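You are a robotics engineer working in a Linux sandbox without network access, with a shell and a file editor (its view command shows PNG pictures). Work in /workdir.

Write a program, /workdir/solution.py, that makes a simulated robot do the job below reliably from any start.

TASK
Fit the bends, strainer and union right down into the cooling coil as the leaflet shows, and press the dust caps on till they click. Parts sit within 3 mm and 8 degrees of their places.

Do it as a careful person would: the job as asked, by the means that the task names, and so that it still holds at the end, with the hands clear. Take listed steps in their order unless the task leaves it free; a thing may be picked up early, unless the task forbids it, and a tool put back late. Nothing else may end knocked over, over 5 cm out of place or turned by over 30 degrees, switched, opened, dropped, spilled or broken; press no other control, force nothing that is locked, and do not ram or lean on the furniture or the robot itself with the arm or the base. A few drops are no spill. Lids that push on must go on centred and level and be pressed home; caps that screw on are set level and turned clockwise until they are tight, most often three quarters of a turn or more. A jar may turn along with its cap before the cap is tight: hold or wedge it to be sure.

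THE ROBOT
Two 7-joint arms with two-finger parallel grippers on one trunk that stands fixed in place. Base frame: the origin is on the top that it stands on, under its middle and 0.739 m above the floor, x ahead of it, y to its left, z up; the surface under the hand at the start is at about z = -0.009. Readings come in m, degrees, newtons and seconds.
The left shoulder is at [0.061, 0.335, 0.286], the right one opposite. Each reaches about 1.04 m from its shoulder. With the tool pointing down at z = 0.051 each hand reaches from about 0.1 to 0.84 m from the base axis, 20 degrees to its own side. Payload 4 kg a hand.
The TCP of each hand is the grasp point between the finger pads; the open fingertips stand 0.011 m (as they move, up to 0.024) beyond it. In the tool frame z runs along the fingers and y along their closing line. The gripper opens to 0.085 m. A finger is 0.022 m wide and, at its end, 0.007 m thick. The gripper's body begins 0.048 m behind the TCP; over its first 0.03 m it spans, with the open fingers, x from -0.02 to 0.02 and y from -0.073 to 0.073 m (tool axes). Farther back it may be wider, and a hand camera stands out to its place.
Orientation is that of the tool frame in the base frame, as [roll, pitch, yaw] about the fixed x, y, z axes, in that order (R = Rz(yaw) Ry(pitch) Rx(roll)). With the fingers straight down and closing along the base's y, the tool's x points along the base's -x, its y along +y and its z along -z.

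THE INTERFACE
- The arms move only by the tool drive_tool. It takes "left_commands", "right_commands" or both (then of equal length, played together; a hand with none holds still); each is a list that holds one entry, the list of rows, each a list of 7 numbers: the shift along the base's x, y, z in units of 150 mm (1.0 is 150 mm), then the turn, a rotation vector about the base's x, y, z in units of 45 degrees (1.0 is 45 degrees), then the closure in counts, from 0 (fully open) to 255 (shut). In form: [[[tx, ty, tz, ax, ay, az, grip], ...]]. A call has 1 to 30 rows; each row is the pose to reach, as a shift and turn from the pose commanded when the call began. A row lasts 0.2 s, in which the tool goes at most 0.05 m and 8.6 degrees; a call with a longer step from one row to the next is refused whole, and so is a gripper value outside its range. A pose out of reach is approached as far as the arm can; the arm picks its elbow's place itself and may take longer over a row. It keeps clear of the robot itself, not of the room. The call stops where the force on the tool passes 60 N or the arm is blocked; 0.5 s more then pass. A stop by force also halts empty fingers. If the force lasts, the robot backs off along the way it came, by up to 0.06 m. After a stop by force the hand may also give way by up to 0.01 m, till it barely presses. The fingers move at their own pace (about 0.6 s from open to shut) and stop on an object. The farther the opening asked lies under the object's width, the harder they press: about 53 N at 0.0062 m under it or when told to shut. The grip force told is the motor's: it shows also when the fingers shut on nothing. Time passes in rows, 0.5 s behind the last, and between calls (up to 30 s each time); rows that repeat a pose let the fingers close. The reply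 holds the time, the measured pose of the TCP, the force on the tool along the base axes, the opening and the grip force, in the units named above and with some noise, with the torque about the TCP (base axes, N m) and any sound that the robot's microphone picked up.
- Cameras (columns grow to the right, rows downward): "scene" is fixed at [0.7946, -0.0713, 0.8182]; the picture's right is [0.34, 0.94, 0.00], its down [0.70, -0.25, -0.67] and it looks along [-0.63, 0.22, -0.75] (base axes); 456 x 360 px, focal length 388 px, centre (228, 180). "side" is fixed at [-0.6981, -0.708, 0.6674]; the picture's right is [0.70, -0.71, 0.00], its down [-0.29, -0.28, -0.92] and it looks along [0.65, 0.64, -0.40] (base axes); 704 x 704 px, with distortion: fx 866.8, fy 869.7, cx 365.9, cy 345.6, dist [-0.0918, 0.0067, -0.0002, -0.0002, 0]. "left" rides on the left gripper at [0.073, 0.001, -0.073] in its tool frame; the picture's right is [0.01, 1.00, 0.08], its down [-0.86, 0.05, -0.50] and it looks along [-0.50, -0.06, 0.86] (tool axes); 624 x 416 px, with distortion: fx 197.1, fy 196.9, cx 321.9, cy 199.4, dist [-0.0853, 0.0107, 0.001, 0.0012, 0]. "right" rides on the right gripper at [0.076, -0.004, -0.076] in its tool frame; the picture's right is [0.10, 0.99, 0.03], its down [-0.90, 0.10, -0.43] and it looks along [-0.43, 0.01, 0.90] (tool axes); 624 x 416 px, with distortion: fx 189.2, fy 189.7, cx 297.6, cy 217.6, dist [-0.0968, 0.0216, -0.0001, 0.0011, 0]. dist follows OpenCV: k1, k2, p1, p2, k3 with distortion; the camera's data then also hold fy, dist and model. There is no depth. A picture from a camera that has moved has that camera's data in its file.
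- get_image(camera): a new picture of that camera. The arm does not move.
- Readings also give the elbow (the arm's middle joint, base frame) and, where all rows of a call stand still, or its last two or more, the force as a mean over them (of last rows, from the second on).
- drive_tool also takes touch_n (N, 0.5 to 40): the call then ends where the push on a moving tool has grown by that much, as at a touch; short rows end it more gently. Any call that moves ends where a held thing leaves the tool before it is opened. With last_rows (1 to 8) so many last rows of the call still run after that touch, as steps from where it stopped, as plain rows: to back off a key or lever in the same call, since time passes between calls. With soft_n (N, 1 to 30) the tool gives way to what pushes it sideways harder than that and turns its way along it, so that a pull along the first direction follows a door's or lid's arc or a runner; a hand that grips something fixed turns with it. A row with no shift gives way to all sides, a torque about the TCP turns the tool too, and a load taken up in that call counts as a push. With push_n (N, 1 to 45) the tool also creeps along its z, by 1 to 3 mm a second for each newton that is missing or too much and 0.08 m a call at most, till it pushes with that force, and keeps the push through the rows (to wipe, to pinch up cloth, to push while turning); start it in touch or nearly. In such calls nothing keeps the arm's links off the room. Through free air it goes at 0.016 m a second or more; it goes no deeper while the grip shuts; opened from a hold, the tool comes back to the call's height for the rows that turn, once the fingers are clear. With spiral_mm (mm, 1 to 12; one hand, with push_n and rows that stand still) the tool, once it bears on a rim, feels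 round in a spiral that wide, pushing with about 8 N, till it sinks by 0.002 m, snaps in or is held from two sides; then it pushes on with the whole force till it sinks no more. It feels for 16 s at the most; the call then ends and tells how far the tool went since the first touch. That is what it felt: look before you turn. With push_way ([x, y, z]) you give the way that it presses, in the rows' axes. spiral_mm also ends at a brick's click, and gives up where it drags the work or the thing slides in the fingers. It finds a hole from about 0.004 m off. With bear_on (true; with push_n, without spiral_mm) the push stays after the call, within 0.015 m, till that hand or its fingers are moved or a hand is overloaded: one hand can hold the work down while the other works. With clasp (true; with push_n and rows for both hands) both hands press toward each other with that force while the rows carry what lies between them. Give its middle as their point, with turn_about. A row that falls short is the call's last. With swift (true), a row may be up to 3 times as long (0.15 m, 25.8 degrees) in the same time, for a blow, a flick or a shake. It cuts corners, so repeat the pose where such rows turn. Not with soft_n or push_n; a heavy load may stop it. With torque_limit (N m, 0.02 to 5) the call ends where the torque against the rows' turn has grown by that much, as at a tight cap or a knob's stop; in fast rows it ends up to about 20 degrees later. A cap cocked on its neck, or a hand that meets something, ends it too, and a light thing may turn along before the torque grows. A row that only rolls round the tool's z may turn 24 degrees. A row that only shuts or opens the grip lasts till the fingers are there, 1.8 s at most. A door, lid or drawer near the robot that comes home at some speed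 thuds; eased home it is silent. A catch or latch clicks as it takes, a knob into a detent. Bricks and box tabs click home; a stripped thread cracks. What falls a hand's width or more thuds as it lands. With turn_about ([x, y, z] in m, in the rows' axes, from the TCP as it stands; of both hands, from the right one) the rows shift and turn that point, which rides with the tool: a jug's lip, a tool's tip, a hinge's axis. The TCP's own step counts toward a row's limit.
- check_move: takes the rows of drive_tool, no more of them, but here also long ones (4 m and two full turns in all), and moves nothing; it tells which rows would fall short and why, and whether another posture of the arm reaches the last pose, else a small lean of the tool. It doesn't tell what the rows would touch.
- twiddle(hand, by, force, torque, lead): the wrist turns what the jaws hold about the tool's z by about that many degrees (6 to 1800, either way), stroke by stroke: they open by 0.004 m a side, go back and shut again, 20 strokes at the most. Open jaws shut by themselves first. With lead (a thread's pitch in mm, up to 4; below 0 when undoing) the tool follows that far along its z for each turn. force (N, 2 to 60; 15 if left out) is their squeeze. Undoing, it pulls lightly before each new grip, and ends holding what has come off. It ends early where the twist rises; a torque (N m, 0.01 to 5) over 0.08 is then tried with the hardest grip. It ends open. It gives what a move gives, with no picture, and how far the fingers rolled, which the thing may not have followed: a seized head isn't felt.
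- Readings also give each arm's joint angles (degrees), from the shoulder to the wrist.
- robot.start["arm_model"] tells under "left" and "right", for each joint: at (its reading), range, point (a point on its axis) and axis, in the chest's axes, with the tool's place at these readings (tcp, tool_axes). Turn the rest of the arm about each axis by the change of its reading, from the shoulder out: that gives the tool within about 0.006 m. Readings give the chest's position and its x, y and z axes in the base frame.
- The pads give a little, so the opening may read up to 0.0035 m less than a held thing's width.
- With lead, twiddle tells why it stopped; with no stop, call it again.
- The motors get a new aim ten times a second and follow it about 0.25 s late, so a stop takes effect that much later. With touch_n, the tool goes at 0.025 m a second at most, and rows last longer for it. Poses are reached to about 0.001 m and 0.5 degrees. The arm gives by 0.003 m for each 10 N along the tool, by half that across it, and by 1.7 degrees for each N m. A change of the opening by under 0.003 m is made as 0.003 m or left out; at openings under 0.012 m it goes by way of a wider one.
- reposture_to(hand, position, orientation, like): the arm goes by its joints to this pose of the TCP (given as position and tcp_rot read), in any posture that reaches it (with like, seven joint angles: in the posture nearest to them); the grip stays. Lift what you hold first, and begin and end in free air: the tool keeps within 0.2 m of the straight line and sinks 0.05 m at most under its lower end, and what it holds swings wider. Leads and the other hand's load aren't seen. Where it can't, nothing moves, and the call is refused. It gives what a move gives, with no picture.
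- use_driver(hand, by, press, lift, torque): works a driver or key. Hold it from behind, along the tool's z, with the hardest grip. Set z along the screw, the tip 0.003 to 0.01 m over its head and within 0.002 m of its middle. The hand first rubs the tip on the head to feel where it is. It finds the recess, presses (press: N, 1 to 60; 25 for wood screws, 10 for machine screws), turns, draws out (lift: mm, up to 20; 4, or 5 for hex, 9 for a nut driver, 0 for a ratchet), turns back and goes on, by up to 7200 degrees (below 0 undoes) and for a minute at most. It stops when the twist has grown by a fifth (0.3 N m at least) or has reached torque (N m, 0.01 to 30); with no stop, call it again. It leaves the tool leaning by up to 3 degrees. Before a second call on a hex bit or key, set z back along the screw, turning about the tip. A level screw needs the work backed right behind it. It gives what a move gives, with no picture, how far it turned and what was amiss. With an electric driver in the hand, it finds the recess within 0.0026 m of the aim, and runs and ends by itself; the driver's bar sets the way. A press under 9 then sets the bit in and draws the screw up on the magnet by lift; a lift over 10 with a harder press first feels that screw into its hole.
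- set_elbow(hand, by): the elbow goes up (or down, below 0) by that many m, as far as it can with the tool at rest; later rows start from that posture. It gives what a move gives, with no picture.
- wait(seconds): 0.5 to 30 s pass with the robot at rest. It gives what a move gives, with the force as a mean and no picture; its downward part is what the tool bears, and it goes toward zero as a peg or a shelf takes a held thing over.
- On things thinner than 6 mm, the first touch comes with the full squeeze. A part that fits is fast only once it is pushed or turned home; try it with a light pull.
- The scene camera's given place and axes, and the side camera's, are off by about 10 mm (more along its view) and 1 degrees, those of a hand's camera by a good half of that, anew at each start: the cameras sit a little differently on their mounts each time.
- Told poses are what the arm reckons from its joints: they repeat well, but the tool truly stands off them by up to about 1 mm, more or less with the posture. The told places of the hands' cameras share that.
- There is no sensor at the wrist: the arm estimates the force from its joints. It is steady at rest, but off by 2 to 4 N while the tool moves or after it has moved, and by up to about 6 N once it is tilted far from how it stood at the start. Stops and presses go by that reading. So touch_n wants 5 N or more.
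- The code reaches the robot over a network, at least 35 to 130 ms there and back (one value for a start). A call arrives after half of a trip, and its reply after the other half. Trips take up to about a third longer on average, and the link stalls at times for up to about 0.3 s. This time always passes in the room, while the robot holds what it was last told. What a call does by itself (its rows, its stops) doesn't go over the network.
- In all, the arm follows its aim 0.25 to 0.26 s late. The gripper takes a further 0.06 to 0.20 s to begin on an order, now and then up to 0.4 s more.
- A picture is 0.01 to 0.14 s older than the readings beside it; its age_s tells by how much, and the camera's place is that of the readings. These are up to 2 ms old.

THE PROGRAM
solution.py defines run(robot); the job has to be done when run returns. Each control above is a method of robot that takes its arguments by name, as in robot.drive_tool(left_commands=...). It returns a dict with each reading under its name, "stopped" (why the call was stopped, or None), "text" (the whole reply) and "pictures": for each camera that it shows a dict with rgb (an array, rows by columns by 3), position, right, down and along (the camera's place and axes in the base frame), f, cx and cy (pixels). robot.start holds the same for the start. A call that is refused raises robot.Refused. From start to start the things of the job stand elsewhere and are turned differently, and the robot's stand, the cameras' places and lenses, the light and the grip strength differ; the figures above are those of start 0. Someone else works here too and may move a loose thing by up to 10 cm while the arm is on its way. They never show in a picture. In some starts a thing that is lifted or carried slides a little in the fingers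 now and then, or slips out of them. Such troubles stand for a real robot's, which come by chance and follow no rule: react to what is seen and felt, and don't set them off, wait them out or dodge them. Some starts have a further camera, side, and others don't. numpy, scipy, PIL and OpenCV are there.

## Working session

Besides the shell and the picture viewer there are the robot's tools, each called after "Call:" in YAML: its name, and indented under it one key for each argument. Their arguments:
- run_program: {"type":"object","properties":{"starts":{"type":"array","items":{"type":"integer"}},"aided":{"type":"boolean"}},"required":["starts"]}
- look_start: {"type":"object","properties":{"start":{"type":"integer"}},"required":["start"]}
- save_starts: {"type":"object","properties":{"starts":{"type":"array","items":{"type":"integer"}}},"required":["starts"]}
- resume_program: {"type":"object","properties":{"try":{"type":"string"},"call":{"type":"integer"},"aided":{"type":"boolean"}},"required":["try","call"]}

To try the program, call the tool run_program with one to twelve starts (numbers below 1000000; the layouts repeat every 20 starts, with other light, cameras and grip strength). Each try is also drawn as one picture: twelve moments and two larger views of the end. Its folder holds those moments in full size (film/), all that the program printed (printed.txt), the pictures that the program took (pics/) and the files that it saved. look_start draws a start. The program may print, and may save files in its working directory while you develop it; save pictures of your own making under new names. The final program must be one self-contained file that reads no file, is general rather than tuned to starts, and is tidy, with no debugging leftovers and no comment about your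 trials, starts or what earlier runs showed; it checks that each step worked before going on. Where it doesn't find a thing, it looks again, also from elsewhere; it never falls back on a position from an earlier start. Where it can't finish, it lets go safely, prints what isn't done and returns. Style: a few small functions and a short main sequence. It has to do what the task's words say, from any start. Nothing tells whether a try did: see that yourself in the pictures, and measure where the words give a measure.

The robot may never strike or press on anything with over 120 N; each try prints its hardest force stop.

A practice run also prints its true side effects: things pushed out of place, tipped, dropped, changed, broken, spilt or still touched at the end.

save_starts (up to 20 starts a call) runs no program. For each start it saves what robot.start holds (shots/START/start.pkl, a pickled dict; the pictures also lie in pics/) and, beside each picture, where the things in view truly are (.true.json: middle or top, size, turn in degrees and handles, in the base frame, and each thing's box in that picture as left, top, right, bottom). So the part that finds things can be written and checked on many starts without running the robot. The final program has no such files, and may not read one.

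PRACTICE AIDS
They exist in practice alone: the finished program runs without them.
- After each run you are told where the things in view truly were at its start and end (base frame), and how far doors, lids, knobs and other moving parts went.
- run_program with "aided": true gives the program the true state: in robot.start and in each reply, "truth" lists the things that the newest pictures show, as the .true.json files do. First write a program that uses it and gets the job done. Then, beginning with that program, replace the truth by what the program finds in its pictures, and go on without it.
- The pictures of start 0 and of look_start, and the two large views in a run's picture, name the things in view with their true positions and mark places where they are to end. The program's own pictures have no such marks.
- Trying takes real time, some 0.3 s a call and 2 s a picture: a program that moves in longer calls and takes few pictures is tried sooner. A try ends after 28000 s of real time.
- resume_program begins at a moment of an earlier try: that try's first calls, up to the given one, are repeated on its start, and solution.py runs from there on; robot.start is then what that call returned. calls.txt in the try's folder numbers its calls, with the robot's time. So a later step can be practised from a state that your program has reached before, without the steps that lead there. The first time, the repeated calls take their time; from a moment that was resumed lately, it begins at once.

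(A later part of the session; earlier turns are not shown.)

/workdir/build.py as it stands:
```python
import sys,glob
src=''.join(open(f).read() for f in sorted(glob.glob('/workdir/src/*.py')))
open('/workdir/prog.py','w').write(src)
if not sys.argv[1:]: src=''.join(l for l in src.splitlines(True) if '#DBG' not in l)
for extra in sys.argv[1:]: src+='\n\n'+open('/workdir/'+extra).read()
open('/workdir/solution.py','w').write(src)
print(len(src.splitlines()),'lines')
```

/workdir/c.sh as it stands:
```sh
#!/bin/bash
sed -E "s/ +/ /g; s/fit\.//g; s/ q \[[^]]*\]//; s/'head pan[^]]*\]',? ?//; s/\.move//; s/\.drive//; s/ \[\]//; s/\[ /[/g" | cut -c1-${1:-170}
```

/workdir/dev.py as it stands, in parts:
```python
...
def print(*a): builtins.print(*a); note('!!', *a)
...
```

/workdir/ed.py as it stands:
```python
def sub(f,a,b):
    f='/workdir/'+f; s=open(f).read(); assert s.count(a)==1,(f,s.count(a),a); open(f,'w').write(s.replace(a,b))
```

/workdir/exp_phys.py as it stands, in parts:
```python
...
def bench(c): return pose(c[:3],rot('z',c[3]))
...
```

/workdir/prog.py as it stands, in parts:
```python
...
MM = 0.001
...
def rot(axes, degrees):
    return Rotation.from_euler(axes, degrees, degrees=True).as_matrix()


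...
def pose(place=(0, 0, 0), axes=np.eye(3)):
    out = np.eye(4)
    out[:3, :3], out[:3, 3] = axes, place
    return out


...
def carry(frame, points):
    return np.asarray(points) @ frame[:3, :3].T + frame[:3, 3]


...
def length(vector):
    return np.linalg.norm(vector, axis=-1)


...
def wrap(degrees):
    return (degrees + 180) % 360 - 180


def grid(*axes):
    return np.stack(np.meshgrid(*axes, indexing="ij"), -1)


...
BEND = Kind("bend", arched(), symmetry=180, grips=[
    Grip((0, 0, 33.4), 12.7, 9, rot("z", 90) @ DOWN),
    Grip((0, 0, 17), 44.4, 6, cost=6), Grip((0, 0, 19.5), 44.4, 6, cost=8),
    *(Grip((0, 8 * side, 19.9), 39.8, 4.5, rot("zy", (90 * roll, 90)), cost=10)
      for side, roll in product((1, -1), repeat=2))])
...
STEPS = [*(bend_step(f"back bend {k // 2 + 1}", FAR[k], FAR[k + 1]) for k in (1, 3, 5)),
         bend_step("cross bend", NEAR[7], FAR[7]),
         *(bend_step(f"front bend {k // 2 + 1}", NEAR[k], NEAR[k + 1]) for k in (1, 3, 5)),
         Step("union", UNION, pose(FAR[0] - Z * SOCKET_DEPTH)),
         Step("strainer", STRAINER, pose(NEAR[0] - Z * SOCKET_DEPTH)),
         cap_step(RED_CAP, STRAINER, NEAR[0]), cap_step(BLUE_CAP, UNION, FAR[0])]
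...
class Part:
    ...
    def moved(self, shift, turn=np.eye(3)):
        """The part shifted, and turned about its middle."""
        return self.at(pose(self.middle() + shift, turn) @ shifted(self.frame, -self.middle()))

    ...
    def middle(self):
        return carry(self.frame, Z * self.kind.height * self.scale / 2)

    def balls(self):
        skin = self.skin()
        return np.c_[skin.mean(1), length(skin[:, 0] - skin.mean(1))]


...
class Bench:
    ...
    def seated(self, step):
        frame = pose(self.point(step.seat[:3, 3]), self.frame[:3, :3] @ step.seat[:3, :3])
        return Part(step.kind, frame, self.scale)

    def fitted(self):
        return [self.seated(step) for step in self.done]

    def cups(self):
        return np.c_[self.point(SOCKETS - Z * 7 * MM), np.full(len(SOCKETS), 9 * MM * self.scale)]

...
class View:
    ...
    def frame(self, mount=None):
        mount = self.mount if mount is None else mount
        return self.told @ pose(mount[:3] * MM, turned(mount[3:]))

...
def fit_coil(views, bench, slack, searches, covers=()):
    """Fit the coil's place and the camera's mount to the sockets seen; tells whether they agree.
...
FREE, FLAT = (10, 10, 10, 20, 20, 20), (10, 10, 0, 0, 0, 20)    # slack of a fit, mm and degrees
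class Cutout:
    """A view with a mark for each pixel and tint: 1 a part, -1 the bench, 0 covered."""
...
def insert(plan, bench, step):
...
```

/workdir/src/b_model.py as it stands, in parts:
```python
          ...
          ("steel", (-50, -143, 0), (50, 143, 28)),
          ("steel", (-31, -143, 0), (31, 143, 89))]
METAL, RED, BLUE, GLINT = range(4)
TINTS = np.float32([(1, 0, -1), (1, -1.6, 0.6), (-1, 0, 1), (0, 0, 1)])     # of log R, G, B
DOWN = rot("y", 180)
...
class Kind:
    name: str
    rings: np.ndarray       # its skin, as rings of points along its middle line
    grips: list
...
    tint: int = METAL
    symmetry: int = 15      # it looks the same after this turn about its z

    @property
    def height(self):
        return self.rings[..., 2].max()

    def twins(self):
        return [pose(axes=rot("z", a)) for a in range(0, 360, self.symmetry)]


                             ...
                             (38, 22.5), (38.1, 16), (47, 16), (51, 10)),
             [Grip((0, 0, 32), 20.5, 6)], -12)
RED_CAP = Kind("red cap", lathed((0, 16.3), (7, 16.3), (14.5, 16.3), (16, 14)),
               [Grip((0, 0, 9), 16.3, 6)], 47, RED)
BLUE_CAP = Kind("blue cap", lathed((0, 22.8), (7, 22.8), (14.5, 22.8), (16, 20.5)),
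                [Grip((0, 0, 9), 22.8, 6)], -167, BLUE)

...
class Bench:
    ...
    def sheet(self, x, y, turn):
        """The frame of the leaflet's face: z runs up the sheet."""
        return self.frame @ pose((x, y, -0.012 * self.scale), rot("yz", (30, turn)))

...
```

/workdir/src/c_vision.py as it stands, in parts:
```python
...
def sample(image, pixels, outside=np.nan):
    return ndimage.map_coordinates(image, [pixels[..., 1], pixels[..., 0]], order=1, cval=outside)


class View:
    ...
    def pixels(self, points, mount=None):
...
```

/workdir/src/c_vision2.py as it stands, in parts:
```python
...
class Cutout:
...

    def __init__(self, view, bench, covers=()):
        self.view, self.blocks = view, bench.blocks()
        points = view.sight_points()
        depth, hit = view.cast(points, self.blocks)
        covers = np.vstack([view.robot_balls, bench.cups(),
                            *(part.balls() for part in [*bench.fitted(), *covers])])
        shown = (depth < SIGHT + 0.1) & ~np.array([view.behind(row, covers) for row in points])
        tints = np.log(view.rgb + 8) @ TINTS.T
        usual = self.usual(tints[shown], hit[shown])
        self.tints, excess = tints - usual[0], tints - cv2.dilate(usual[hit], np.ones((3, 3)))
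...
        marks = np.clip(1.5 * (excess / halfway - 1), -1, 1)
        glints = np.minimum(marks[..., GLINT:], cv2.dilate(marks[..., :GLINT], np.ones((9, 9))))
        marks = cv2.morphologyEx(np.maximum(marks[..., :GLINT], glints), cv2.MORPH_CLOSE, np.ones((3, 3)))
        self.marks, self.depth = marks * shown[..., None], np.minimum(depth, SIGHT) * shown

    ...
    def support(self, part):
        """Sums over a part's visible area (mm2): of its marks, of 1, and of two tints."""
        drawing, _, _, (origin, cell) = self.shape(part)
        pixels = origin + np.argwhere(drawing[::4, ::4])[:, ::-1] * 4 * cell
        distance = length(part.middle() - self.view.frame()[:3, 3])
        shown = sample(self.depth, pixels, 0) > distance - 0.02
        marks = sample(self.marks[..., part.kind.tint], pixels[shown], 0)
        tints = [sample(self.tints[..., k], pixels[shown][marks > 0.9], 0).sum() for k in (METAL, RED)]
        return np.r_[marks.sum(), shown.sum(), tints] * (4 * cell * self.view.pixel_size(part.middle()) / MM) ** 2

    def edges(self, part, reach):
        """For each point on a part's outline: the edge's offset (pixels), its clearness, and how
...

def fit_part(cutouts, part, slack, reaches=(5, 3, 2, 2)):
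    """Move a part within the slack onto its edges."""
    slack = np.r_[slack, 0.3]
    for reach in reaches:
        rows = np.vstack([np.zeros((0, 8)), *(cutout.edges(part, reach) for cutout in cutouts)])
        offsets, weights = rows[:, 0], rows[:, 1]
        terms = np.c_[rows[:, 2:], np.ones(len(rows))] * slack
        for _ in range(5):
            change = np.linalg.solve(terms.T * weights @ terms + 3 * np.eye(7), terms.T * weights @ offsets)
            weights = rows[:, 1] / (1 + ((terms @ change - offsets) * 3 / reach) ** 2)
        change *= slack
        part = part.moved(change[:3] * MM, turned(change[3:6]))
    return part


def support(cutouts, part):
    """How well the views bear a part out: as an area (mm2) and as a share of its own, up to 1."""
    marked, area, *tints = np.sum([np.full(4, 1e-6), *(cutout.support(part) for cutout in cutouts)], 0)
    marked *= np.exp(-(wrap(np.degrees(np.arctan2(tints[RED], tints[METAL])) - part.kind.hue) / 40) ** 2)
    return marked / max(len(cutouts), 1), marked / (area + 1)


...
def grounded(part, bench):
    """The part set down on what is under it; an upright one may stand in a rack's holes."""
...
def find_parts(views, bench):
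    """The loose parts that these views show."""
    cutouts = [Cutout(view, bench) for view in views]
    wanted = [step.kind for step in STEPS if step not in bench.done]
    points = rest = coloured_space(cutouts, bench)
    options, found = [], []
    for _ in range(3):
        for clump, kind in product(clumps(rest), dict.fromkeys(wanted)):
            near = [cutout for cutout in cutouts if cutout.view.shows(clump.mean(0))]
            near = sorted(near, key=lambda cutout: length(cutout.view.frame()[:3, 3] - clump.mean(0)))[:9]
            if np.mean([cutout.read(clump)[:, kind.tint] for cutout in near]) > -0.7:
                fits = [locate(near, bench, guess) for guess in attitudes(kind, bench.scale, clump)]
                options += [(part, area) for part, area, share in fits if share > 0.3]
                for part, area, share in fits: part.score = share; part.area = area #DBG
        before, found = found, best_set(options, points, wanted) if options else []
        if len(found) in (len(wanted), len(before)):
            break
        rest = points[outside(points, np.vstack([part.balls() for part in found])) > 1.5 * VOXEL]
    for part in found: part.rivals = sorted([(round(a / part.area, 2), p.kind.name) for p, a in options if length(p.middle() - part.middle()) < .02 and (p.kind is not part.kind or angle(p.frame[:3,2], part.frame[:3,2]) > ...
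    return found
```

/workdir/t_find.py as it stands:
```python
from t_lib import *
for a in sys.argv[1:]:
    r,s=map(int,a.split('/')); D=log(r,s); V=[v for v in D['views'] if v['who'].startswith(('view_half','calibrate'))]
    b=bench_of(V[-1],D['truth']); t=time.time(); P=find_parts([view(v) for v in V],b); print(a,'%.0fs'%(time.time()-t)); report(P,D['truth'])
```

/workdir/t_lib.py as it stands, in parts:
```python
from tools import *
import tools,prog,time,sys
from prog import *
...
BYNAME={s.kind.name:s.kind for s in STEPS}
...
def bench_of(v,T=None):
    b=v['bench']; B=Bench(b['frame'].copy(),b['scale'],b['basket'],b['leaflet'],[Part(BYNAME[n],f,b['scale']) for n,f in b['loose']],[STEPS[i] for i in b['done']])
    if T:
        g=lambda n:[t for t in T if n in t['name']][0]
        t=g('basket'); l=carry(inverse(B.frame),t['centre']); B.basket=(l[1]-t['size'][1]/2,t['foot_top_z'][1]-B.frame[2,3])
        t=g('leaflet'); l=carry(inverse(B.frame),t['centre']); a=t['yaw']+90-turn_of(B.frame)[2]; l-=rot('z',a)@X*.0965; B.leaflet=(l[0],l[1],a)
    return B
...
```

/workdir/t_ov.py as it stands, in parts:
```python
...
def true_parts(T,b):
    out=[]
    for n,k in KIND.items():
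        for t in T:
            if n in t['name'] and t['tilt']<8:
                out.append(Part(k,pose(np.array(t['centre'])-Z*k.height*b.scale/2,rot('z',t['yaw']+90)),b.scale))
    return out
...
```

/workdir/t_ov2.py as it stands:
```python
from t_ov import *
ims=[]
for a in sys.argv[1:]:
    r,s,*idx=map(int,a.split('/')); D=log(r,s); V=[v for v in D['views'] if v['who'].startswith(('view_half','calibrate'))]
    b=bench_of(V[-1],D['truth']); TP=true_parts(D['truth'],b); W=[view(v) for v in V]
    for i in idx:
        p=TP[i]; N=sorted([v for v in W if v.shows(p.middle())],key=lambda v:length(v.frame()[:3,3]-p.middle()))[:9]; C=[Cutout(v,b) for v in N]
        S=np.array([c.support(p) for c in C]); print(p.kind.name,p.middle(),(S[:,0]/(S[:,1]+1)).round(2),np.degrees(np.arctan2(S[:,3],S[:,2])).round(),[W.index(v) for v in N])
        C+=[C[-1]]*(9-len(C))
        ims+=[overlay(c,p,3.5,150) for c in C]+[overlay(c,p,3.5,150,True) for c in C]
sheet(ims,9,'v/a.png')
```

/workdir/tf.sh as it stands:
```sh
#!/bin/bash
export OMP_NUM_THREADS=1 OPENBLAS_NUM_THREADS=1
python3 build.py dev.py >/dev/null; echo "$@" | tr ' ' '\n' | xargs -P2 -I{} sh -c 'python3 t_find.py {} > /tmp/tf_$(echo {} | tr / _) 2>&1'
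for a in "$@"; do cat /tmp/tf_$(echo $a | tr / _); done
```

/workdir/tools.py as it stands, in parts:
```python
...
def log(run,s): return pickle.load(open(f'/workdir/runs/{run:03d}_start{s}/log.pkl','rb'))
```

View /workdir/v/a.png

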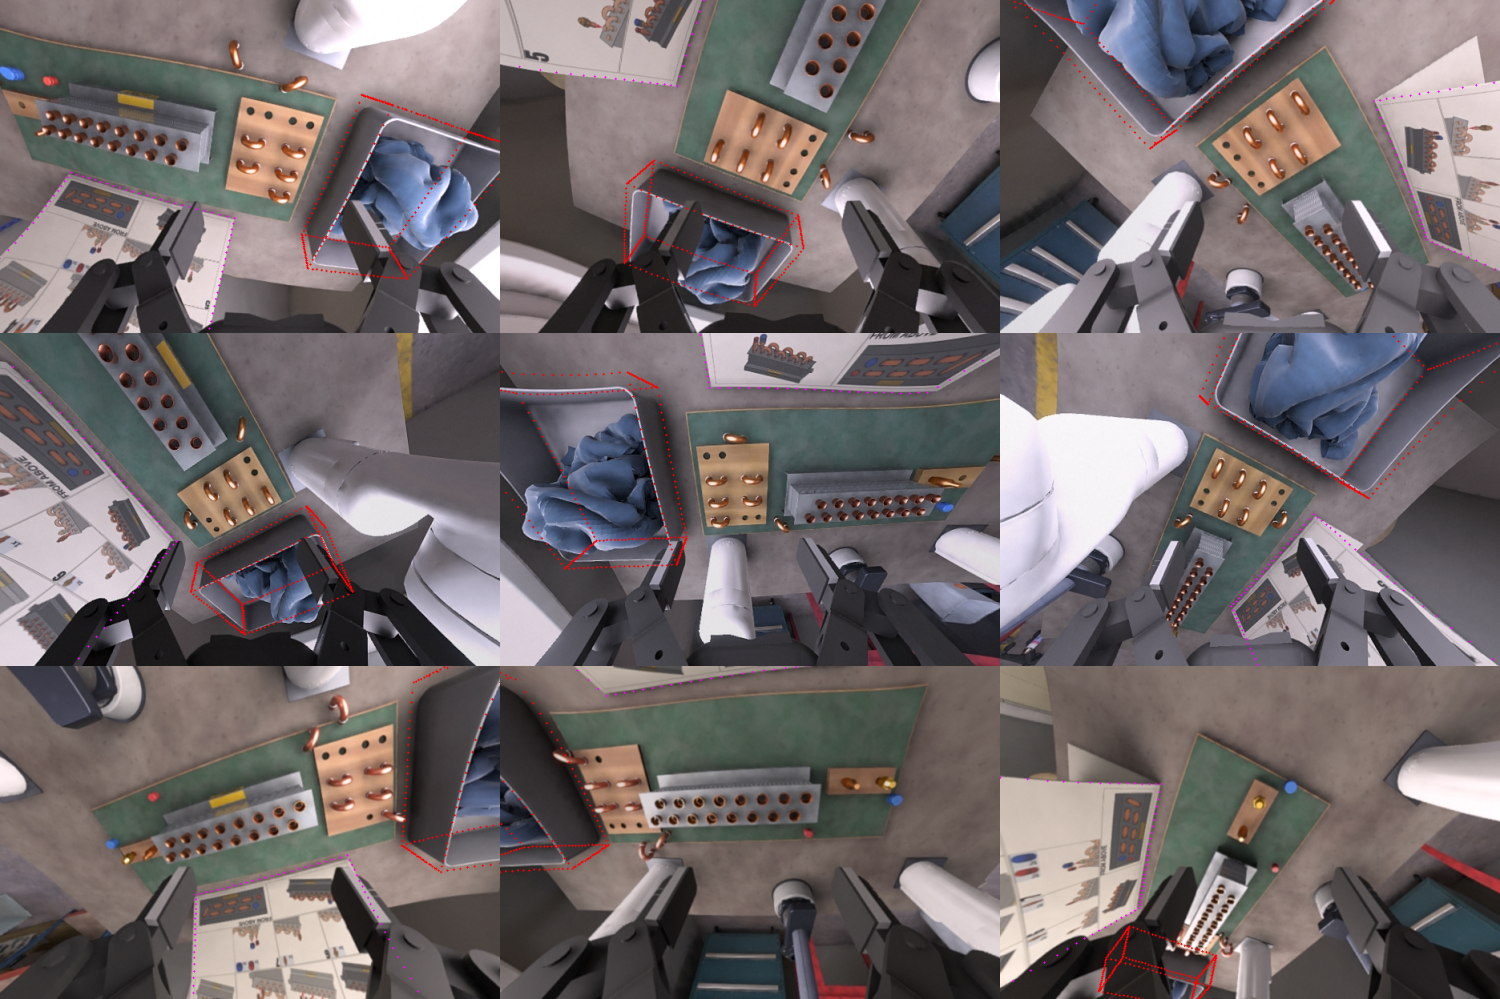

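```bash
cd /workdir && cat >> src/c_vision.py <<'E'


# ---------------------------------------------------------------- finding what stands around

def brightest_edge(views, inner, outer):
    """Of several outlines, the one whose inner points outshine its outer ones most."""
    total = 0
    for view in views:
        image = np.log(view.rgb.mean(-1) + 8)
        rise = sample(image, view.pixels(inner)) - sample(image, view.pixels(outer))
        total += np.nansum(np.clip(rise, -0.3, 0.3), -1)
    return np.argmax(total)


def find_neighbours(views, bench):
    """Measure the basket's near rim and the leaflet's side edges."""
    rims = grid(np.arange(0.33, 0.41, 1.5 * MM), np.arange(0.07, 0.09, 2 * MM), np.linspace(-0.06, 0.14, 15))
    rims = rims.reshape(-1, 15, 3)[..., [2, 0, 1]]
    best = brightest_edge(views, carry(bench.frame, rims + Y * MM), carry(bench.frame, rims - Y * 3 * MM))
    bench.basket = tuple(rims[best, 0, 1:])
    places = list(product(np.arange(0.16, 0.23, 3 * MM), np.arange(-0.13, 0.13, 3 * MM), range(-6, 7)))
    sheets = [bench.sheet(*place) for place in places]
    sides = (grid([0], (-y, y), np.linspace(0.02, 0.16, 6)).reshape(-1, 3) for y in (0.207, 0.213))
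    bench.leaflet = places[brightest_edge(views, *([carry(sheet, side) for sheet in sheets] for side in sides))]
E
python3 - <<'E'
from ed import sub
sub('src/b_model.py','''METAL, RED, BLUE, GLINT = range(4)
TINTS = np.float32([(1, 0, -1), (1, -1.6, 0.6), (-1, 0, 1), (0, 0, 1)])     # of log R, G, B''',
'''METAL, RED, BLUE, YELLOW, GLINT = range(5)                      # tints: weights of log R, G, B
TINTS = np.float32([(1.6, -1.6, 0), (1, -1.6, 0.6), (-1, 0, 1), (0, 1.2, -1.2), (0, 0, 1.6)])''')
sub('src/b_model.py','''          ("steel", (-31, -143, 0), (31, 143, 89))]''','''          ("steel", (-31, -143, 0), (31, 143, 89)),
          ("other", (-35, -42, 20), (0, 42, 68))]               # the coil's label''')
sub('src/b_model.py','hue: float = 12         # degrees from the metal tint toward the red one','hue: float = 35         # degrees from the metal tint toward the yellow one')
sub('src/b_model.py','6)], -12)','6)], 64)')
sub('src/b_model.py','6)], 47, RED)','6)], -4, RED)')
sub('src/b_model.py','6)], -167, BLUE)','6)], -145, BLUE)')
sub('src/c_vision2.py','''        halfway = np.maximum(cv2.dilate(excess, np.ones((5, 5))) * 0.35, np.float32([0.18, 0.2, 0.25, 0.12]))
        marks = np.clip(1.5 * (excess / halfway - 1), -1, 1)
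        glints = np.minimum(marks[..., GLINT:], cv2.dilate(marks[..., :GLINT], np.ones((9, 9))))
        marks = cv2.morphologyEx(np.maximum(marks[..., :GLINT], glints), cv2.MORPH_CLOSE, np.ones((3, 3)))
''','''        excess[..., METAL] = length(excess[..., [METAL, YELLOW]].clip(0))
        marks = np.clip(1.5 * (excess / np.maximum(0.35 * cv2.dilate(excess, np.ones((5, 5))), 0.2) - 1), -1, 1)
        marks, glints = marks[..., [METAL, RED, BLUE]].copy(), marks[..., [GLINT]]
        glints = np.minimum(glints, cv2.dilate(marks, np.ones((9, 9))))
        marks = cv2.morphologyEx(np.maximum(marks, glints), cv2.MORPH_CLOSE, np.ones((3, 3)))
''')
sub('src/c_vision2.py',"for k in (METAL, RED)]","for k in (YELLOW, METAL)]")
sub('src/c_vision2.py','''    marked *= np.exp(-(wrap(np.degrees(np.arctan2(tints[RED], tints[METAL])) - part.kind.hue) / 40) ** 2)
''','''    marked *= np.exp(-(wrap(np.degrees(np.arctan2(*tints)) - part.kind.hue) / 50) ** 2)
    marked *= np.mean(np.r_[0, all_edges(cutouts, part, 1.5)[:, 1]])
''')
sub('src/c_vision2.py','''        rows = np.vstack([np.zeros((0, 8)), *(cutout.edges(part, reach) for cutout in cutouts)])
''','''        rows = all_edges(cutouts, part, reach)
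''')
sub('src/c_vision2.py','''def fit_part(''','''def all_edges(cutouts, part, reach):
    return np.vstack([np.zeros((0, 8)), *(cutout.edges(part, reach) for cutout in cutouts)])


def fit_part(''')
sub('src/c_vision2.py','share > 0.3]','share > 0.15]')
sub('t_find.py',"t=time.time(); P=","t=time.time(); o=np.r_[b.basket,b.leaflet]; find_neighbours([view(v) for v in V],b); print('nb',((np.r_[b.basket,b.leaflet]-o)*[1e3,1e3,1e3,1e3,1]).round(1),'%.0fs'%(time.time()-t),end=' '); P=")
sub('t_lib.py',"sc<.45","sc<.35")
E
./tf.sh 8/2 9/1 9/6 9/3 9/12 9/17 8/8 9/4 9/5 9/11 9/14 9/16 9/19
```

```text
/workdir/prog.py:676: RuntimeWarning: invalid value encountered in scalar divide
  free.dbg = level.dbg = (round(angle(free.frame[:3,2], Z)), round(support(cutouts, free)[0] / support(cutouts, level)[0], 2)) #DBG
/workdir/prog.py:676: RuntimeWarning: divide by zero encountered in scalar divide
  free.dbg = level.dbg = (round(angle(free.frame[:3,2], Z)), round(support(cutouts, free)[0] / support(cutouts, level)[0], 2)) #DBG
nb [ 1.9 -1.7 -2.  -2.2 -1.1] 2s 8/2 28s
   bend [ 1.1 -0.7 -0.2] yaw 0 tilt 0/0 L 0.30 [] [10.0, 0.79]
   bend [ 1.4  0.1 -0.2] yaw -1 tilt 0/0 L 0.32 [] [38.0, 0.62]
   strainer [-0.8 -0.3  0.3] yaw 0 tilt 0/0 L 0.55 [(0.99, 'strainer'), (0.83, 'union')] [1.0, 1.0]
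   n 11 mean [ 0.27  0.25 -0.09  0.17  0.49] sd [1.04 0.66 0.14 0.88 0.16]
/workdir/prog.py:676: RuntimeWarning: invalid value encountered in scalar divide
  free.dbg = level.dbg = (round(angle(free.frame[:3,2], Z)), round(support(cutouts, free)[0] / support(cutouts, level)[0], 2)) #DBG
/workdir/prog.py:676: RuntimeWarning: divide by zero encountered in scalar divide
  free.dbg = level.dbg = (round(angle(free.frame[:3,2], Z)), round(support(cutouts, free)[0] / support(cutouts, level)[0], 2)) #DBG
nb [ 2.3 -3.1 -3.6 -0.2  0.2] 2s 9/1 30s
   n 11 mean [-0.41  0.13 -0.52 -0.36  0.68] sd [0.54 0.45 0.16 0.9  0.1 ]
/workdir/prog.py:676: RuntimeWarning: invalid value encountered in scalar divide
  free.dbg = level.dbg = (round(angle(free.frame[:3,2], Z)), round(support(cutouts, free)[0] / support(cutouts, level)[0], 2)) #DBG
/workdir/prog.py:676: RuntimeWarning: divide by zero encountered in scalar divide
  free.dbg = level.dbg = (round(angle(free.frame[:3,2], Z)), round(support(cutouts, free)[0] / support(cutouts, level)[0], 2)) #DBG
nb [ 0.7 -0.4 -4.4 -1.8 -0.2] 2s 9/6 33s
   n 11 mean [ 0.74  0.81 -0.6  -0.2   0.69] sd [0.48 0.46 0.28 0.36 0.09]
/workdir/prog.py:676: RuntimeWarning: divide by zero encountered in scalar divide
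  free.dbg = level.dbg = (round(angle(free.frame[:3,2], Z)), round(support(cutouts, free)[0] / support(cutouts, level)[0], 2)) #DBG
/workdir/prog.py:676: RuntimeWarning: invalid value encountered in scalar divide
  free.dbg = level.dbg = (round(angle(free.frame[:3,2], Z)), round(support(cutouts, free)[0] / support(cutouts, level)[0], 2)) #DBG
nb [ 0.  -2.1 -1.9 -1.5  0.4] 2s 9/3 32s
   n 11 mean [ 0.09  0.27 -0.42  0.67  0.58] sd [0.38 0.4  0.22 0.65 0.11]
/workdir/prog.py:676: RuntimeWarning: invalid value encountered in scalar divide
  free.dbg = level.dbg = (round(angle(free.frame[:3,2], Z)), round(support(cutouts, free)[0] / support(cutouts, level)[0], 2)) #DBG
/workdir/prog.py:676: RuntimeWarning: divide by zero encountered in scalar divide
  free.dbg = level.dbg = (round(angle(free.frame[:3,2], Z)), round(support(cutouts, free)[0] / support(cutouts, level)[0], 2)) #DBG
nb [ 2.  -1.9 -4.1 -0.6 -0.6] 2s 9/12 31s
   n 11 mean [-0.72  0.26 -0.5   0.27  0.55] sd [0.44 0.58 0.14 0.44 0.11]
/workdir/prog.py:676: RuntimeWarning: divide by zero encountered in scalar divide
  free.dbg = level.dbg = (round(angle(free.frame[:3,2], Z)), round(support(cutouts, free)[0] / support(cutouts, level)[0], 2)) #DBG
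/workdir/prog.py:676: RuntimeWarning: invalid value encountered in scalar divide
  free.dbg = level.dbg = (round(angle(free.frame[:3,2], Z)), round(support(cutouts, free)[0] / support(cutouts, level)[0], 2)) #DBG
nb [ 1.6 -2.9 -2.9  0.5  0.4] 2s 9/17 32s
   n 11 mean [-0.58  0.41 -0.62  0.07  0.68] sd [0.57 0.59 0.25 0.4  0.11]
/workdir/prog.py:676: RuntimeWarning: invalid value encountered in scalar divide
  free.dbg = level.dbg = (round(angle(free.frame[:3,2], Z)), round(support(cutouts, free)[0] / support(cutouts, level)[0], 2)) #DBG
/workdir/prog.py:676: RuntimeWarning: divide by zero encountered in scalar divide
  free.dbg = level.dbg = (round(angle(free.frame[:3,2], Z)), round(support(cutouts, free)[0] / support(cutouts, level)[0], 2)) #DBG
nb [ 0.5 -2.6 -4.  -0.3 -0.5] 2s 8/8 33s
   union [-1.3 -0.8 -1. ] yaw 0 tilt 0/0 L 0.69 [(0.89, 'strainer')] [2.0, 1.0]
   n 11 mean [-0.43 -0.34 -0.94  0.08  0.67] sd [0.75 0.59 0.4  0.52 0.14]
/workdir/prog.py:676: RuntimeWarning: invalid value encountered in scalar divide
  free.dbg = level.dbg = (round(angle(free.frame[:3,2], Z)), round(support(cutouts, free)[0] / support(cutouts, level)[0], 2)) #DBG
/workdir/prog.py:676: RuntimeWarning: divide by zero encountered in scalar divide
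  free.dbg = level.dbg = (round(angle(free.frame[:3,2], Z)), round(support(cutouts, free)[0] / support(cutouts, level)[0], 2)) #DBG
nb [ 0.8 -1.8 -4.9 -0.4 -0.9] 2s 9/4 30s
   n 11 mean [ 0.04  0.21 -0.4   0.17  0.61] sd [0.55 0.73 0.19 0.36 0.11]
/workdir/prog.py:676: RuntimeWarning: divide by zero encountered in scalar divide
  free.dbg = level.dbg = (round(angle(free.frame[:3,2], Z)), round(support(cutouts, free)[0] / support(cutouts, level)[0], 2)) #DBG
/workdir/prog.py:676: RuntimeWarning: invalid value encountered in scalar divide
  free.dbg = level.dbg = (round(angle(free.frame[:3,2], Z)), round(support(cutouts, free)[0] / support(cutouts, level)[0], 2)) #DBG
nb [ 1.3 -2.7 -3.9 -3.5 -0. ] 2s 9/5 36s
   n 11 mean [ 0.51 -0.53  0.35  0.52  0.56] sd [1.36 0.72 0.34 0.64 0.14]
/workdir/prog.py:676: RuntimeWarning: invalid value encountered in scalar divide
  free.dbg = level.dbg = (round(angle(free.frame[:3,2], Z)), round(support(cutouts, free)[0] / support(cutouts, level)[0], 2)) #DBG
/workdir/prog.py:676: RuntimeWarning: divide by zero encountered in scalar divide
  free.dbg = level.dbg = (round(angle(free.frame[:3,2], Z)), round(support(cutouts, free)[0] / support(cutouts, level)[0], 2)) #DBG
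nb [ 0.2 -0.5 -3.5 -1.  -0.4] 2s 9/11 37s
   union [-1.5 -2.5 -0.4] yaw 0 tilt 0/0 L 0.59 [(0.54, 'strainer')] [0.0, 1.01]
   n 11 mean [ 0.31 -0.82 -0.12 -0.02  0.6 ] sd [1.07 0.73 0.27 0.36 0.15]
/workdir/prog.py:676: RuntimeWarning: invalid value encountered in scalar divide
  free.dbg = level.dbg = (round(angle(free.frame[:3,2], Z)), round(support(cutouts, free)[0] / support(cutouts, level)[0], 2)) #DBG
/workdir/prog.py:676: RuntimeWarning: divide by zero encountered in scalar divide
  free.dbg = level.dbg = (round(angle(free.frame[:3,2], Z)), round(support(cutouts, free)[0] / support(cutouts, level)[0], 2)) #DBG
nb [-0.1 -3.  -4.6 -1.2 -0.9] 2s 9/14 34s
   n 11 mean [ 0.55 -0.73 -0.9  -0.06  0.68] sd [1.17 0.62 0.31 0.48 0.1 ]
/workdir/prog.py:676: RuntimeWarning: divide by zero encountered in scalar divide
  free.dbg = level.dbg = (round(angle(free.frame[:3,2], Z)), round(support(cutouts, free)[0] / support(cutouts, level)[0], 2)) #DBG
/workdir/prog.py:676: RuntimeWarning: invalid value encountered in scalar divide
  free.dbg = level.dbg = (round(angle(free.frame[:3,2], Z)), round(support(cutouts, free)[0] / support(cutouts, level)[0], 2)) #DBG
nb [-0.6 -0.5 -3.2 -2.6  0.1] 2s 9/16 31s
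   n 11 mean [-0.26 -0.16 -0.58  0.25  0.59] sd [0.36 0.37 0.3  0.56 0.15]
/workdir/prog.py:676: RuntimeWarning: invalid value encountered in scalar divide
  free.dbg = level.dbg = (round(angle(free.frame[:3,2], Z)), round(support(cutouts, free)[0] / support(cutouts, level)[0], 2)) #DBG
/workdir/prog.py:676: RuntimeWarning: divide by zero encountered in scalar divide
  free.dbg = level.dbg = (round(angle(free.frame[:3,2], Z)), round(support(cutouts, free)[0] / support(cutouts, level)[0], 2)) #DBG
nb [-1.2 -0.2 -4.1 -1.7 -0.5] 2s 9/19 37s
   bend [-1.1  0.6  1.1] yaw -1 tilt 33/22 free 0.43 [(0.52, 'bend'), (0.31, 'strainer')] [33.0, 1.47]
   n 11 mean [-0.37  0.08 -0.25 -0.04  0.59] sd [0.55 0.72 0.48 0.74 0.12]
```

```bash
cd /workdir && sed -i 's/^import tools,prog,time,sys/import tools,prog,time,sys,warnings; warnings.simplefilter("ignore")/' t_lib.py && cat > t_off.py <<'E'
from t_ov import *
f=lambda a:'[%4.1f %4.1f]'%tuple(a[:2])
for r,s in [(8,2),(8,8)]+[(9,k) for k in (1,3,5,6,11,12,14,16,19)]:
    D=log(r,s); coil=[t for t in D['truth'] if 'coil' in t['name']][0]; row=[]
    for h in ('right','left'):
        V=[v for v in D['views'] if v['who'].startswith('view_half') and v['hand']==h]; b=bench_of(V[-1],D['truth']); C=[Cutout(view(v),b) for v in V]
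        E=[(fit_part(C,p,FLAT).middle()-p.middle())/MM for p in true_parts(D['truth'],b) if (p.kind is BEND)==(h=='left')]
        H=[]
        for x in D['views']:
            if x['who'].endswith('insert') and x['load'] and x['hand']==h:
                B=bench_of(x); L=Part(BYNAME[x['load'][0]],x['tool']@x['load'][1],B.scale)
                if len(B.done)<7 and fit_coil([view(x)],B,[5,5,0,0]+[0]*7,(6,0),[p.balls() for p in B.fitted()+[L]]): H.append((B.frame[:3,3]-coil['centre'])/MM)
        row.append('%s coil %s parts %s hover %s sd %s'%(h[0],f((b.frame[:3,3]-coil['centre'])/MM),f(np.mean(E,0)),f(np.mean(H or [[9,9]],0)),f(np.std(H or [[0,0]],0))))
    print('%2d'%s,' | '.join(row))
E
python3 t_off.py
```

```text
 2 r coil [-0.0 -0.1] parts [-0.4  0.4] hover [ 2.0  0.7] sd [ 0.0  0.0] | l coil [ 0.2  0.2] parts [ 0.3  0.3] hover [ 0.2  0.0] sd [ 0.2  0.2]
 8 r coil [-0.1 -0.6] parts [-1.0 -0.2] hover [ 9.0  9.0] sd [ 0.0  0.0] | l coil [ 0.0  0.0] parts [-0.6 -0.1] hover [-0.2  0.1] sd [ 0.3  0.1]
 1 r coil [-0.5  0.8] parts [-0.8  0.5] hover [-0.4  0.4] sd [ 0.2  1.1] | l coil [ 0.4  0.5] parts [-0.2  0.3] hover [ 0.3  0.4] sd [ 0.1  0.1]
 3 r coil [-0.1 -0.1] parts [ 0.1  0.6] hover [ 0.3  0.3] sd [ 1.0  0.6] | l coil [-0.4  0.0] parts [ 0.0  0.5] hover [-0.5 -0.1] sd [ 0.0  0.1]
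 5 r coil [-0.6 -0.5] parts [-1.0  0.2] hover [-0.4 -0.8] sd [ 0.3  1.0] | l coil [ 0.8 -1.6] parts [ 1.3 -0.4] hover [ 0.8 -1.5] sd [ 0.3  0.1]
 6 r coil [-0.1  1.2] parts [ 0.5  1.0] hover [-0.2  1.3] sd [ 0.5  0.7] | l coil [ 0.1  0.8] parts [ 0.5  1.0] hover [-0.2  0.8] sd [ 0.2  0.1]
11 r coil [ 0.6 -0.5] parts [-0.3 -0.8] hover [ 9.0  9.0] sd [ 0.0  0.0] | l coil [-0.1 -0.1] parts [ 0.5 -0.6] hover [-0.4 -0.1] sd [ 0.2  0.3]
12 r coil [ 0.4  0.7] parts [-0.2  0.2] hover [ 0.2  0.9] sd [ 0.6  1.1] | l coil [-0.3  0.6] parts [-0.8  0.6] hover [-0.2  0.2] sd [ 0.0  0.0]
14 r coil [-0.8  0.1] parts [-0.7 -0.7] hover [-1.2 -0.2] sd [ 0.6  0.4] | l coil [ 0.2 -0.3] parts [ 1.2 -0.7] hover [-0.3 -0.4] sd [ 0.5  0.6]
16 r coil [-0.6  0.2] parts [-0.3  0.2] hover [-0.4  0.2] sd [ 0.3  0.4] | l coil [-0.5  0.4] parts [-0.5  0.1] hover [-0.5  0.6] sd [ 0.4  0.3]
19 r coil [ 0.4  1.0] parts [ 0.3  0.4] hover [ 0.7  1.2] sd [ 0.9  0.4] | l coil [-0.1  0.4] parts [-0.9  0.1] hover [-0.3 -0.3] sd [ 0.4  0.5]
```

```bash
cd /workdir && cat t_ev.py | head -30; python3 t_ev.py 9 3 17 | cut -c1-220; grep -c "insert.settle" runs/009_start1/out.txt; for s in 1 11 12 16 19; do echo == $s; awk '/PLAN (red|blue)/{print $0; p=1} p&&/press/{print}' runs/009_start$s/out.txt | ./c.sh 150 | awk '/PLAN/{print; next} {n++; if ($0 ~ /touch|heard/) print}' | cut -c1-140 | head -12; done
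```

```text
from tools import *
import sys
from prog import *
RUN=int(sys.argv[1])
for s in map(int,sys.argv[2:]):
    D=log(RUN,s); known=[np.array(t['centre']) for t in D['truth']]; print('start',s)
    for i,v in enumerate(D['views']):
        for t in v['truth'] or []:
            c=np.array(t['centre'])
            if min(np.linalg.norm(c-k) for k in known)>.004:
                known.append(c)
                if c[2]<.085 or (t.get('tilt') or 0)>8: print('  ',i,v['who'][:14],v['time'],t['name'][-8:],c,t.get('tilt'))
        if v['load']:
            k=[s.kind for s in STEPS if s.kind.name==v['load'][0]][0]; m=Part(k,v['tool']@v['load'][1],v['bench']['scale']).middle()
            T=[t for t in v['truth'] or [] if length(m-t['centre'])<.02]
            if T and (length(m-T[0]['centre'])>.002 or T[0]['tilt']>2): print('   slid',i,k.name,((T[0]['centre']-m)@v['tool'][:3,:3]*1000).round(1),T[0]['tilt'])
start 3
   slid 48 red cap [ 0.2 -0.  -2.7] 0
   75 fit.fit.survey 641.6 dust cap [ 0.298 -0.135  0.019] 0
start 17
   slid 24 bend [ 0.8  0.4 -1.5] 3
   48 fit.fit.survey 412.9 dust cap [0.108 0.027 0.004] 0
15
== 1
PLAN red cap on the strainer left final cost 5.5 lean 0 0 [0.233 -0.213 0.0144] w 0.0153 1.6s
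 #242 449.5 l insert.press [276.6 100.1 164.9] f [-1.8 0.4 42.3] w 0.015 ['heard: snap']
PLAN blue cap on the union left final cost 5.2 lean 0 0 [0.2 -0.245 0.0144] w 0.0214 1.8s
 #271 489.1 l insert.press [302.2 85. 156.5] f [-1.2 1.2 41. ] w 0.0213 ['heard: snap']
== 11
PLAN red cap on the strainer left final cost 4.6 lean 0 0 [0.191 -0.288 0.0194] w 0.0161 1.6s
 #303 581.6 l insert.press [292.9 53.8 177.2] f [-0.3 -1.1 16.8] w 0.016 ['heard: snap']
PLAN blue cap on the union left final cost 5.1 lean 0 0 [0.223 -0.345 0.0194] w 0.0225 1.7s
 #329 618.0 l insert.press [317.9 36. 167.8] f [-1.2 0.1 19.3] w 0.0225 ['heard: snap']
== 12
PLAN red cap on the strainer left final cost 5.5 lean 0 0 [0.207 -0.213 0.0155] w 0.0151 1.3s
 #264 486.4 l insert.press [259.1 107.3 165.3] f [-1.1 0.8 21.7] w 0.0151 ['heard: snap']
PLAN blue cap on the union left final cost 5.4 lean 0 0 [0.228 -0.273 0.0155] w 0.0211 1.3s
 #294 527.2 l insert.press [285. 93.9 150.5] f [-1.2 -0.8 25.9] w 0.0208 ['heard: snap']
== 16
PLAN red cap on the strainer left final cost 5.1 lean 0 0 [0.208 -0.15 0.0174] w 0.0162 1.4s
 #257 471.1 l insert.press [310.5 144.2 177.1] f [1.5 1.3 12.2] w 0.016 ['heard: snap']
PLAN blue cap on the union left final cost 5.0 lean 0 0 [0.253 -0.241 0.0174] w 0.0227 2.0s
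 #281 504.5 l insert.press [336.4 126.6 167.5] f [-0.5 1.6 10.8] w 0.0224 ['heard: snap']
== 19
PLAN red cap on the strainer left final cost 5.1 lean 0 0 [0.197 -0.014 0.0154] w 0.0156 2.8s
 #256 439.5 l insert.press [263.4 248.5 169.1] f [-0.8 1. 19. ] w 0.0156 ['heard: snap']
PLAN blue cap on the union left final cost 5.4 lean 0 0 [0.27 -0.182 0.0154] w 0.0218 1.5s
 #278 474.2 l insert.press [289.5 234.2 160.6] f [-1.3 0.5 17.4] w 0.0213 ['heard: snap']
```

```bash
cd /workdir && cat > t_tilt.py <<'E'
from t_ov import *
for r,s in [(8,8)]+[(9,k) for k in (1,11,12,16,17,19)]:
    D=log(r,s); row=[]
    for x in D['views']:
        if x['load'] and 'cap' in x['load'][0] and x['truth']:
            B=bench_of(x); coil=[t for t in x['truth'] if 'coil' in t['name']]
            n,st=('strainer',STEPS[8]) if 'red' in x['load'][0] else ('union',STEPS[7])
            for t in x['truth']:
                if n in t['name']: row.append((n,((t['centre']-B.seated(st).middle())/MM).round(1),t['tilt']))
    print(s,*row)
E
python3 t_tilt.py
```

```text
8 ('strainer', array([ 0.3, -1.2, -0.2]), 0) ('union', array([ 1. , -1.1,  0. ]), 0)
1 ('strainer', array([0.4, 0.3, 0.2]), 0) ('union', array([0.8, 0.5, 0.5]), 0)
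11 ('strainer', array([ 0.4, -0.6, -0.1]), 0) ('union', array([-0.7,  0.2,  0.3]), 0)
12 ('strainer', array([-0.2, -1.1,  0.6]), 0) ('union', array([-0.6, -1.9, -0.2]), 0)
16 ('strainer', array([-0.2,  0.2, -0.4]), 0) ('union', array([0.3, 0.2, 0.1]), 0)
17 ('strainer', array([-0.8,  0. ,  0.5]), 0) ('union', array([-0.2, -1.2,  0.6]), 0)
19 ('strainer', array([-0.3, -0.7,  0. ]), 0) ('union', array([ 0.6, -0.5,  0.3]), 0)
```

```bash
cd /workdir && python3 - <<'E'
from ed import sub
sub('src/c_vision2.py','''    def __init__(self, view, bench, covers=()):''','''    def __init__(self, view, bench, covers):''')
sub('src/c_vision2.py','''bench.cups(),
                            *(part.balls() for part in [*bench.fitted(), *covers])])''','''bench.cups(), *(part.balls() for part in covers)])''')
sub('src/c_vision2.py','[Cutout(view, bench) for','[Cutout(view, bench, bench.fitted()) for')
E
sed -i 's/Cutout(view(v),b)/Cutout(view(v),b,[])/; s/Cutout(v,b)/Cutout(v,b,[])/' t_ov.py t_ov2.py t_off.py; python3 build.py dev.py; cat > t_chk.py <<'E'
from t_ov import *
import collections
R=collections.defaultdict(list)
for a in sys.argv[1:]:
    r,s=map(int,a.split('/')); D=log(r,s); coil=[t for t in D['truth'] if 'coil' in t['name']][0]; off={}
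    for x in D['views']:
        if x['who'].startswith('view_half'): off[x['hand']]=(x['bench']['frame'][:3,3]-coil['centre'])*(1,1,0)
    for i,x in enumerate(D['views']):
        if not x['truth'] or not x['bench']: continue
        B=bench_of(x,D['truth']); A=x['tool'][:3,:3]; H=rot('z',np.degrees(np.arctan2(A[1,0],A[0,0])))
        if x['load'] and 'cap' in x['load'][0]:
            n,k=('strainer',8) if 'red' in x['load'][0] else ('union',7); p=B.seated(STEPS[k])
            T=[t for t in x['truth'] if n in t['name']]
            if not T or STEPS[k] not in B.done: continue
            L=Part(BYNAME[x['load'][0]],x['tool']@x['load'][1],B.scale); c=[Cutout(view(x),B,[L]+[q for q in B.fitted() if q.kind is not p.kind])]
            q=fit_part(c,p,(2,2,0,0,0,0),(4,3,2)); R['hover',n].append([*((q.middle()-off[x['hand']]-T[0]['centre'])@H/MM)[:2],support(c,q)[1],s,i])
        elif x['who'].endswith('pick'):
            tgt=(x['tool']@pose(Z*.065))[:3,3]; TP=true_parts(x['truth'],B); p=min(TP,key=lambda p:length(p.middle()-tgt),default=None)
            if p is None or length(p.middle()-tgt)>.03: continue
            c=[Cutout(view(x),B,[q for q in TP if q is not p])]; q=fit_part(c,grounded(p,B).moved(np.array([1,1,0])*MM),FLAT)
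            R['pick',p.kind.name].append([*((q.middle()-off[x['hand']]-p.middle())@H/MM)[:2],support(c,q)[1],s,i])
        elif x['who'].endswith('insert') and not x['load']:
            tgt=(x['tool']@pose(Z*.075))[:3,3]; st=min([t for t in STEPS if t not in B.done and t.kind.name==D['views'][i-1]['load'][0]],key=lambda t:length(B.seated(t).middle()-tgt)); p=B.seated(st)
            c=Cutout(view(x),B,B.fitted()); S=c.support(p); R['after',p.kind.name].append([S[0]/(S[1]+1),S[1],support([c],p)[1],s,i])
for k,a in sorted(R.items()):
    a=np.array(a); print(k,len(a),'med',np.median(a,0)[:3].round(2),'sd',a.std(0)[:3].round(2),'min',a.min(0)[:3].round(2),'max',a.max(0)[:2].round(2),'worst',a[a[:,2].argmin(),3:],a[abs(a[:,0]-np.median(a[:,0])).argmax(),3:])
E
export OMP_NUM_THREADS=1 OPENBLAS_NUM_THREADS=1; python3 t_chk.py 8/8 9/1 9/3 9/11 9/12 >/tmp/a & python3 t_chk.py 9/16 9/17 9/19 9/5 9/6 8/2 > /tmp/b; wait; cat /tmp/a /tmp/b
```

```text
1229 lines
('after', 'bend') 30 med [  0.85 153.07   0.61] sd [ 0.18 36.69  0.24] min [ 0.21 17.47  0.  ] max [  0.98 183.73] worst [ 8. 28.] [ 8. 28.]
('after', 'blue cap') 4 med [ 0.89 80.67  0.42] sd [ 0.12 39.56  0.19] min [ 0.63 37.36  0.2 ] max [  0.93 119.77] worst [11. 77.] [12. 56.]
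('after', 'red cap') 4 med [ 0.74 67.46  0.59] sd [ 0.05 28.93  0.28] min [0.65 5.2  0.  ] max [ 0.79 78.59] worst [12. 53.] [ 1. 50.]
('after', 'strainer') 5 med [  0.89 227.23   0.23] sd [ 0.11 62.86  0.2 ] min [  0.67 213.84   0.23] max [  0.95 365.34] worst [ 8. 49.] [ 3. 46.]
('after', 'union') 5 med [  0.9  242.74   0.53] sd [ 0.05 10.16  0.25] min [  0.85 232.82   0.12] max [  0.99 262.33] worst [11. 68.] [ 8. 46.]
('hover', 'strainer') 5 med [-1.2   0.28  0.51] sd [0.68 1.22 0.04] min [-1.7  -2.24  0.46] max [0.08 1.09] worst [12. 52.] [12. 52.]
('hover', 'union') 4 med [0.22 1.27 0.62] sd [0.82 1.16 0.04] min [-0.69 -0.14  0.56] max [1.59 2.55] worst [ 8. 78.] [ 8. 78.]
('pick', 'bend') 30 med [0.71 0.29 0.78] sd [1.58 0.64 0.11] min [-6.47 -1.15  0.49] max [2.97 1.06] worst [ 8. 23.] [ 8. 23.]
('pick', 'blue cap') 5 med [-0.6  -0.03  0.93] sd [0.66 0.39 0.07] min [-1.22 -0.75  0.78] max [0.76 0.35] worst [ 1. 51.] [ 8. 77.]
('pick', 'red cap') 5 med [-0.68  0.3   0.9 ] sd [0.22 0.61 0.05] min [-0.96 -0.77  0.78] max [-0.29  0.91] worst [ 8. 74.] [ 3. 47.]
('pick', 'strainer') 5 med [0.69 0.04 0.54] sd [1.   0.35 0.09] min [-0.42 -0.14  0.38] max [2.49 0.84] worst [ 1. 45.] [ 1. 45.]
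('pick', 'union') 5 med [-0.3  -0.32  0.71] sd [0.73 0.51 0.09] min [-1.62 -0.78  0.6 ] max [0.64 0.55] worst [ 3. 41.] [ 8. 44.]
('after', 'bend') 37 med [  0.83 153.16   0.43] sd [ 0.18 38.34  0.22] min [ 0.12 47.25  0.  ] max [  0.98 269.04] worst [16. 41.] [ 2. 25.]
('after', 'blue cap') 3 med [ 0.89 40.25  0.01] sd [0.4  5.52 0.01] min [ 0.05 31.36  0.  ] max [ 0.9  44.64] worst [16. 56.] [16. 56.]
('after', 'red cap') 3 med [ 0.59 48.67  0.18] sd [ 0.2  25.16  0.12] min [ 0.46 20.73  0.  ] max [ 0.92 82.27] worst [17. 62.] [19. 49.]
('after', 'strainer') 4 med [  0.76 366.79   0.43] sd [ 0.11 30.75  0.15] min [  0.58 358.11   0.17] max [  0.88 433.35] worst [19. 46.] [19. 46.]
('after', 'union') 5 med [  0.8  263.81   0.53] sd [ 0.05 53.47  0.13] min [  0.72 251.24   0.27] max [  0.86 393.79] worst [19. 43.] [17. 43.]
('hover', 'strainer') 4 med [-2.02  0.17  0.49] sd [130.57  10.74   0.07] min [-302.4    -3.3     0.42] max [ 1.36 23.59] worst [ 5. 74.] [17. 61.]
('hover', 'union') 3 med [1.29 2.79 0.67] sd [139.66  25.5    0.11] min [0.12 1.4  0.52] max [296.97  56.17] worst [19. 51.] [17. 64.]
('pick', 'bend') 38 med [0.11 0.17 0.67] sd [ 11.97 115.14   0.14] min [ -51.74 -301.79    0.29] max [ 24.71 300.24] worst [ 2. 32.] [17. 32.]
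('pick', 'blue cap') 3 med [0.32 0.57 0.87] sd [138.68  28.59   0.05] min [-0.15 -0.57  0.78] max [294.28  60.65] worst [19. 50.] [17. 63.]
('pick', 'red cap') 5 med [-0.92  0.55  0.84] sd [182.57  54.97   0.06] min [-287.98  -92.43    0.76] max [289.35  81.14] worst [16. 51.] [17. 47.]
('pick', 'strainer') 5 med [0.04 1.08 0.46] sd [98.82 67.83  0.14] min [-0.38 -0.86  0.24] max [247.22 170.11] worst [19. 44.] [17. 44.]
('pick', 'union') 5 med [0.9  0.25 0.63] sd [111.18  46.68   0.08] min [-1.5  -0.59  0.5 ] max [277.89 116.76] worst [16. 45.] [17. 41.]
```

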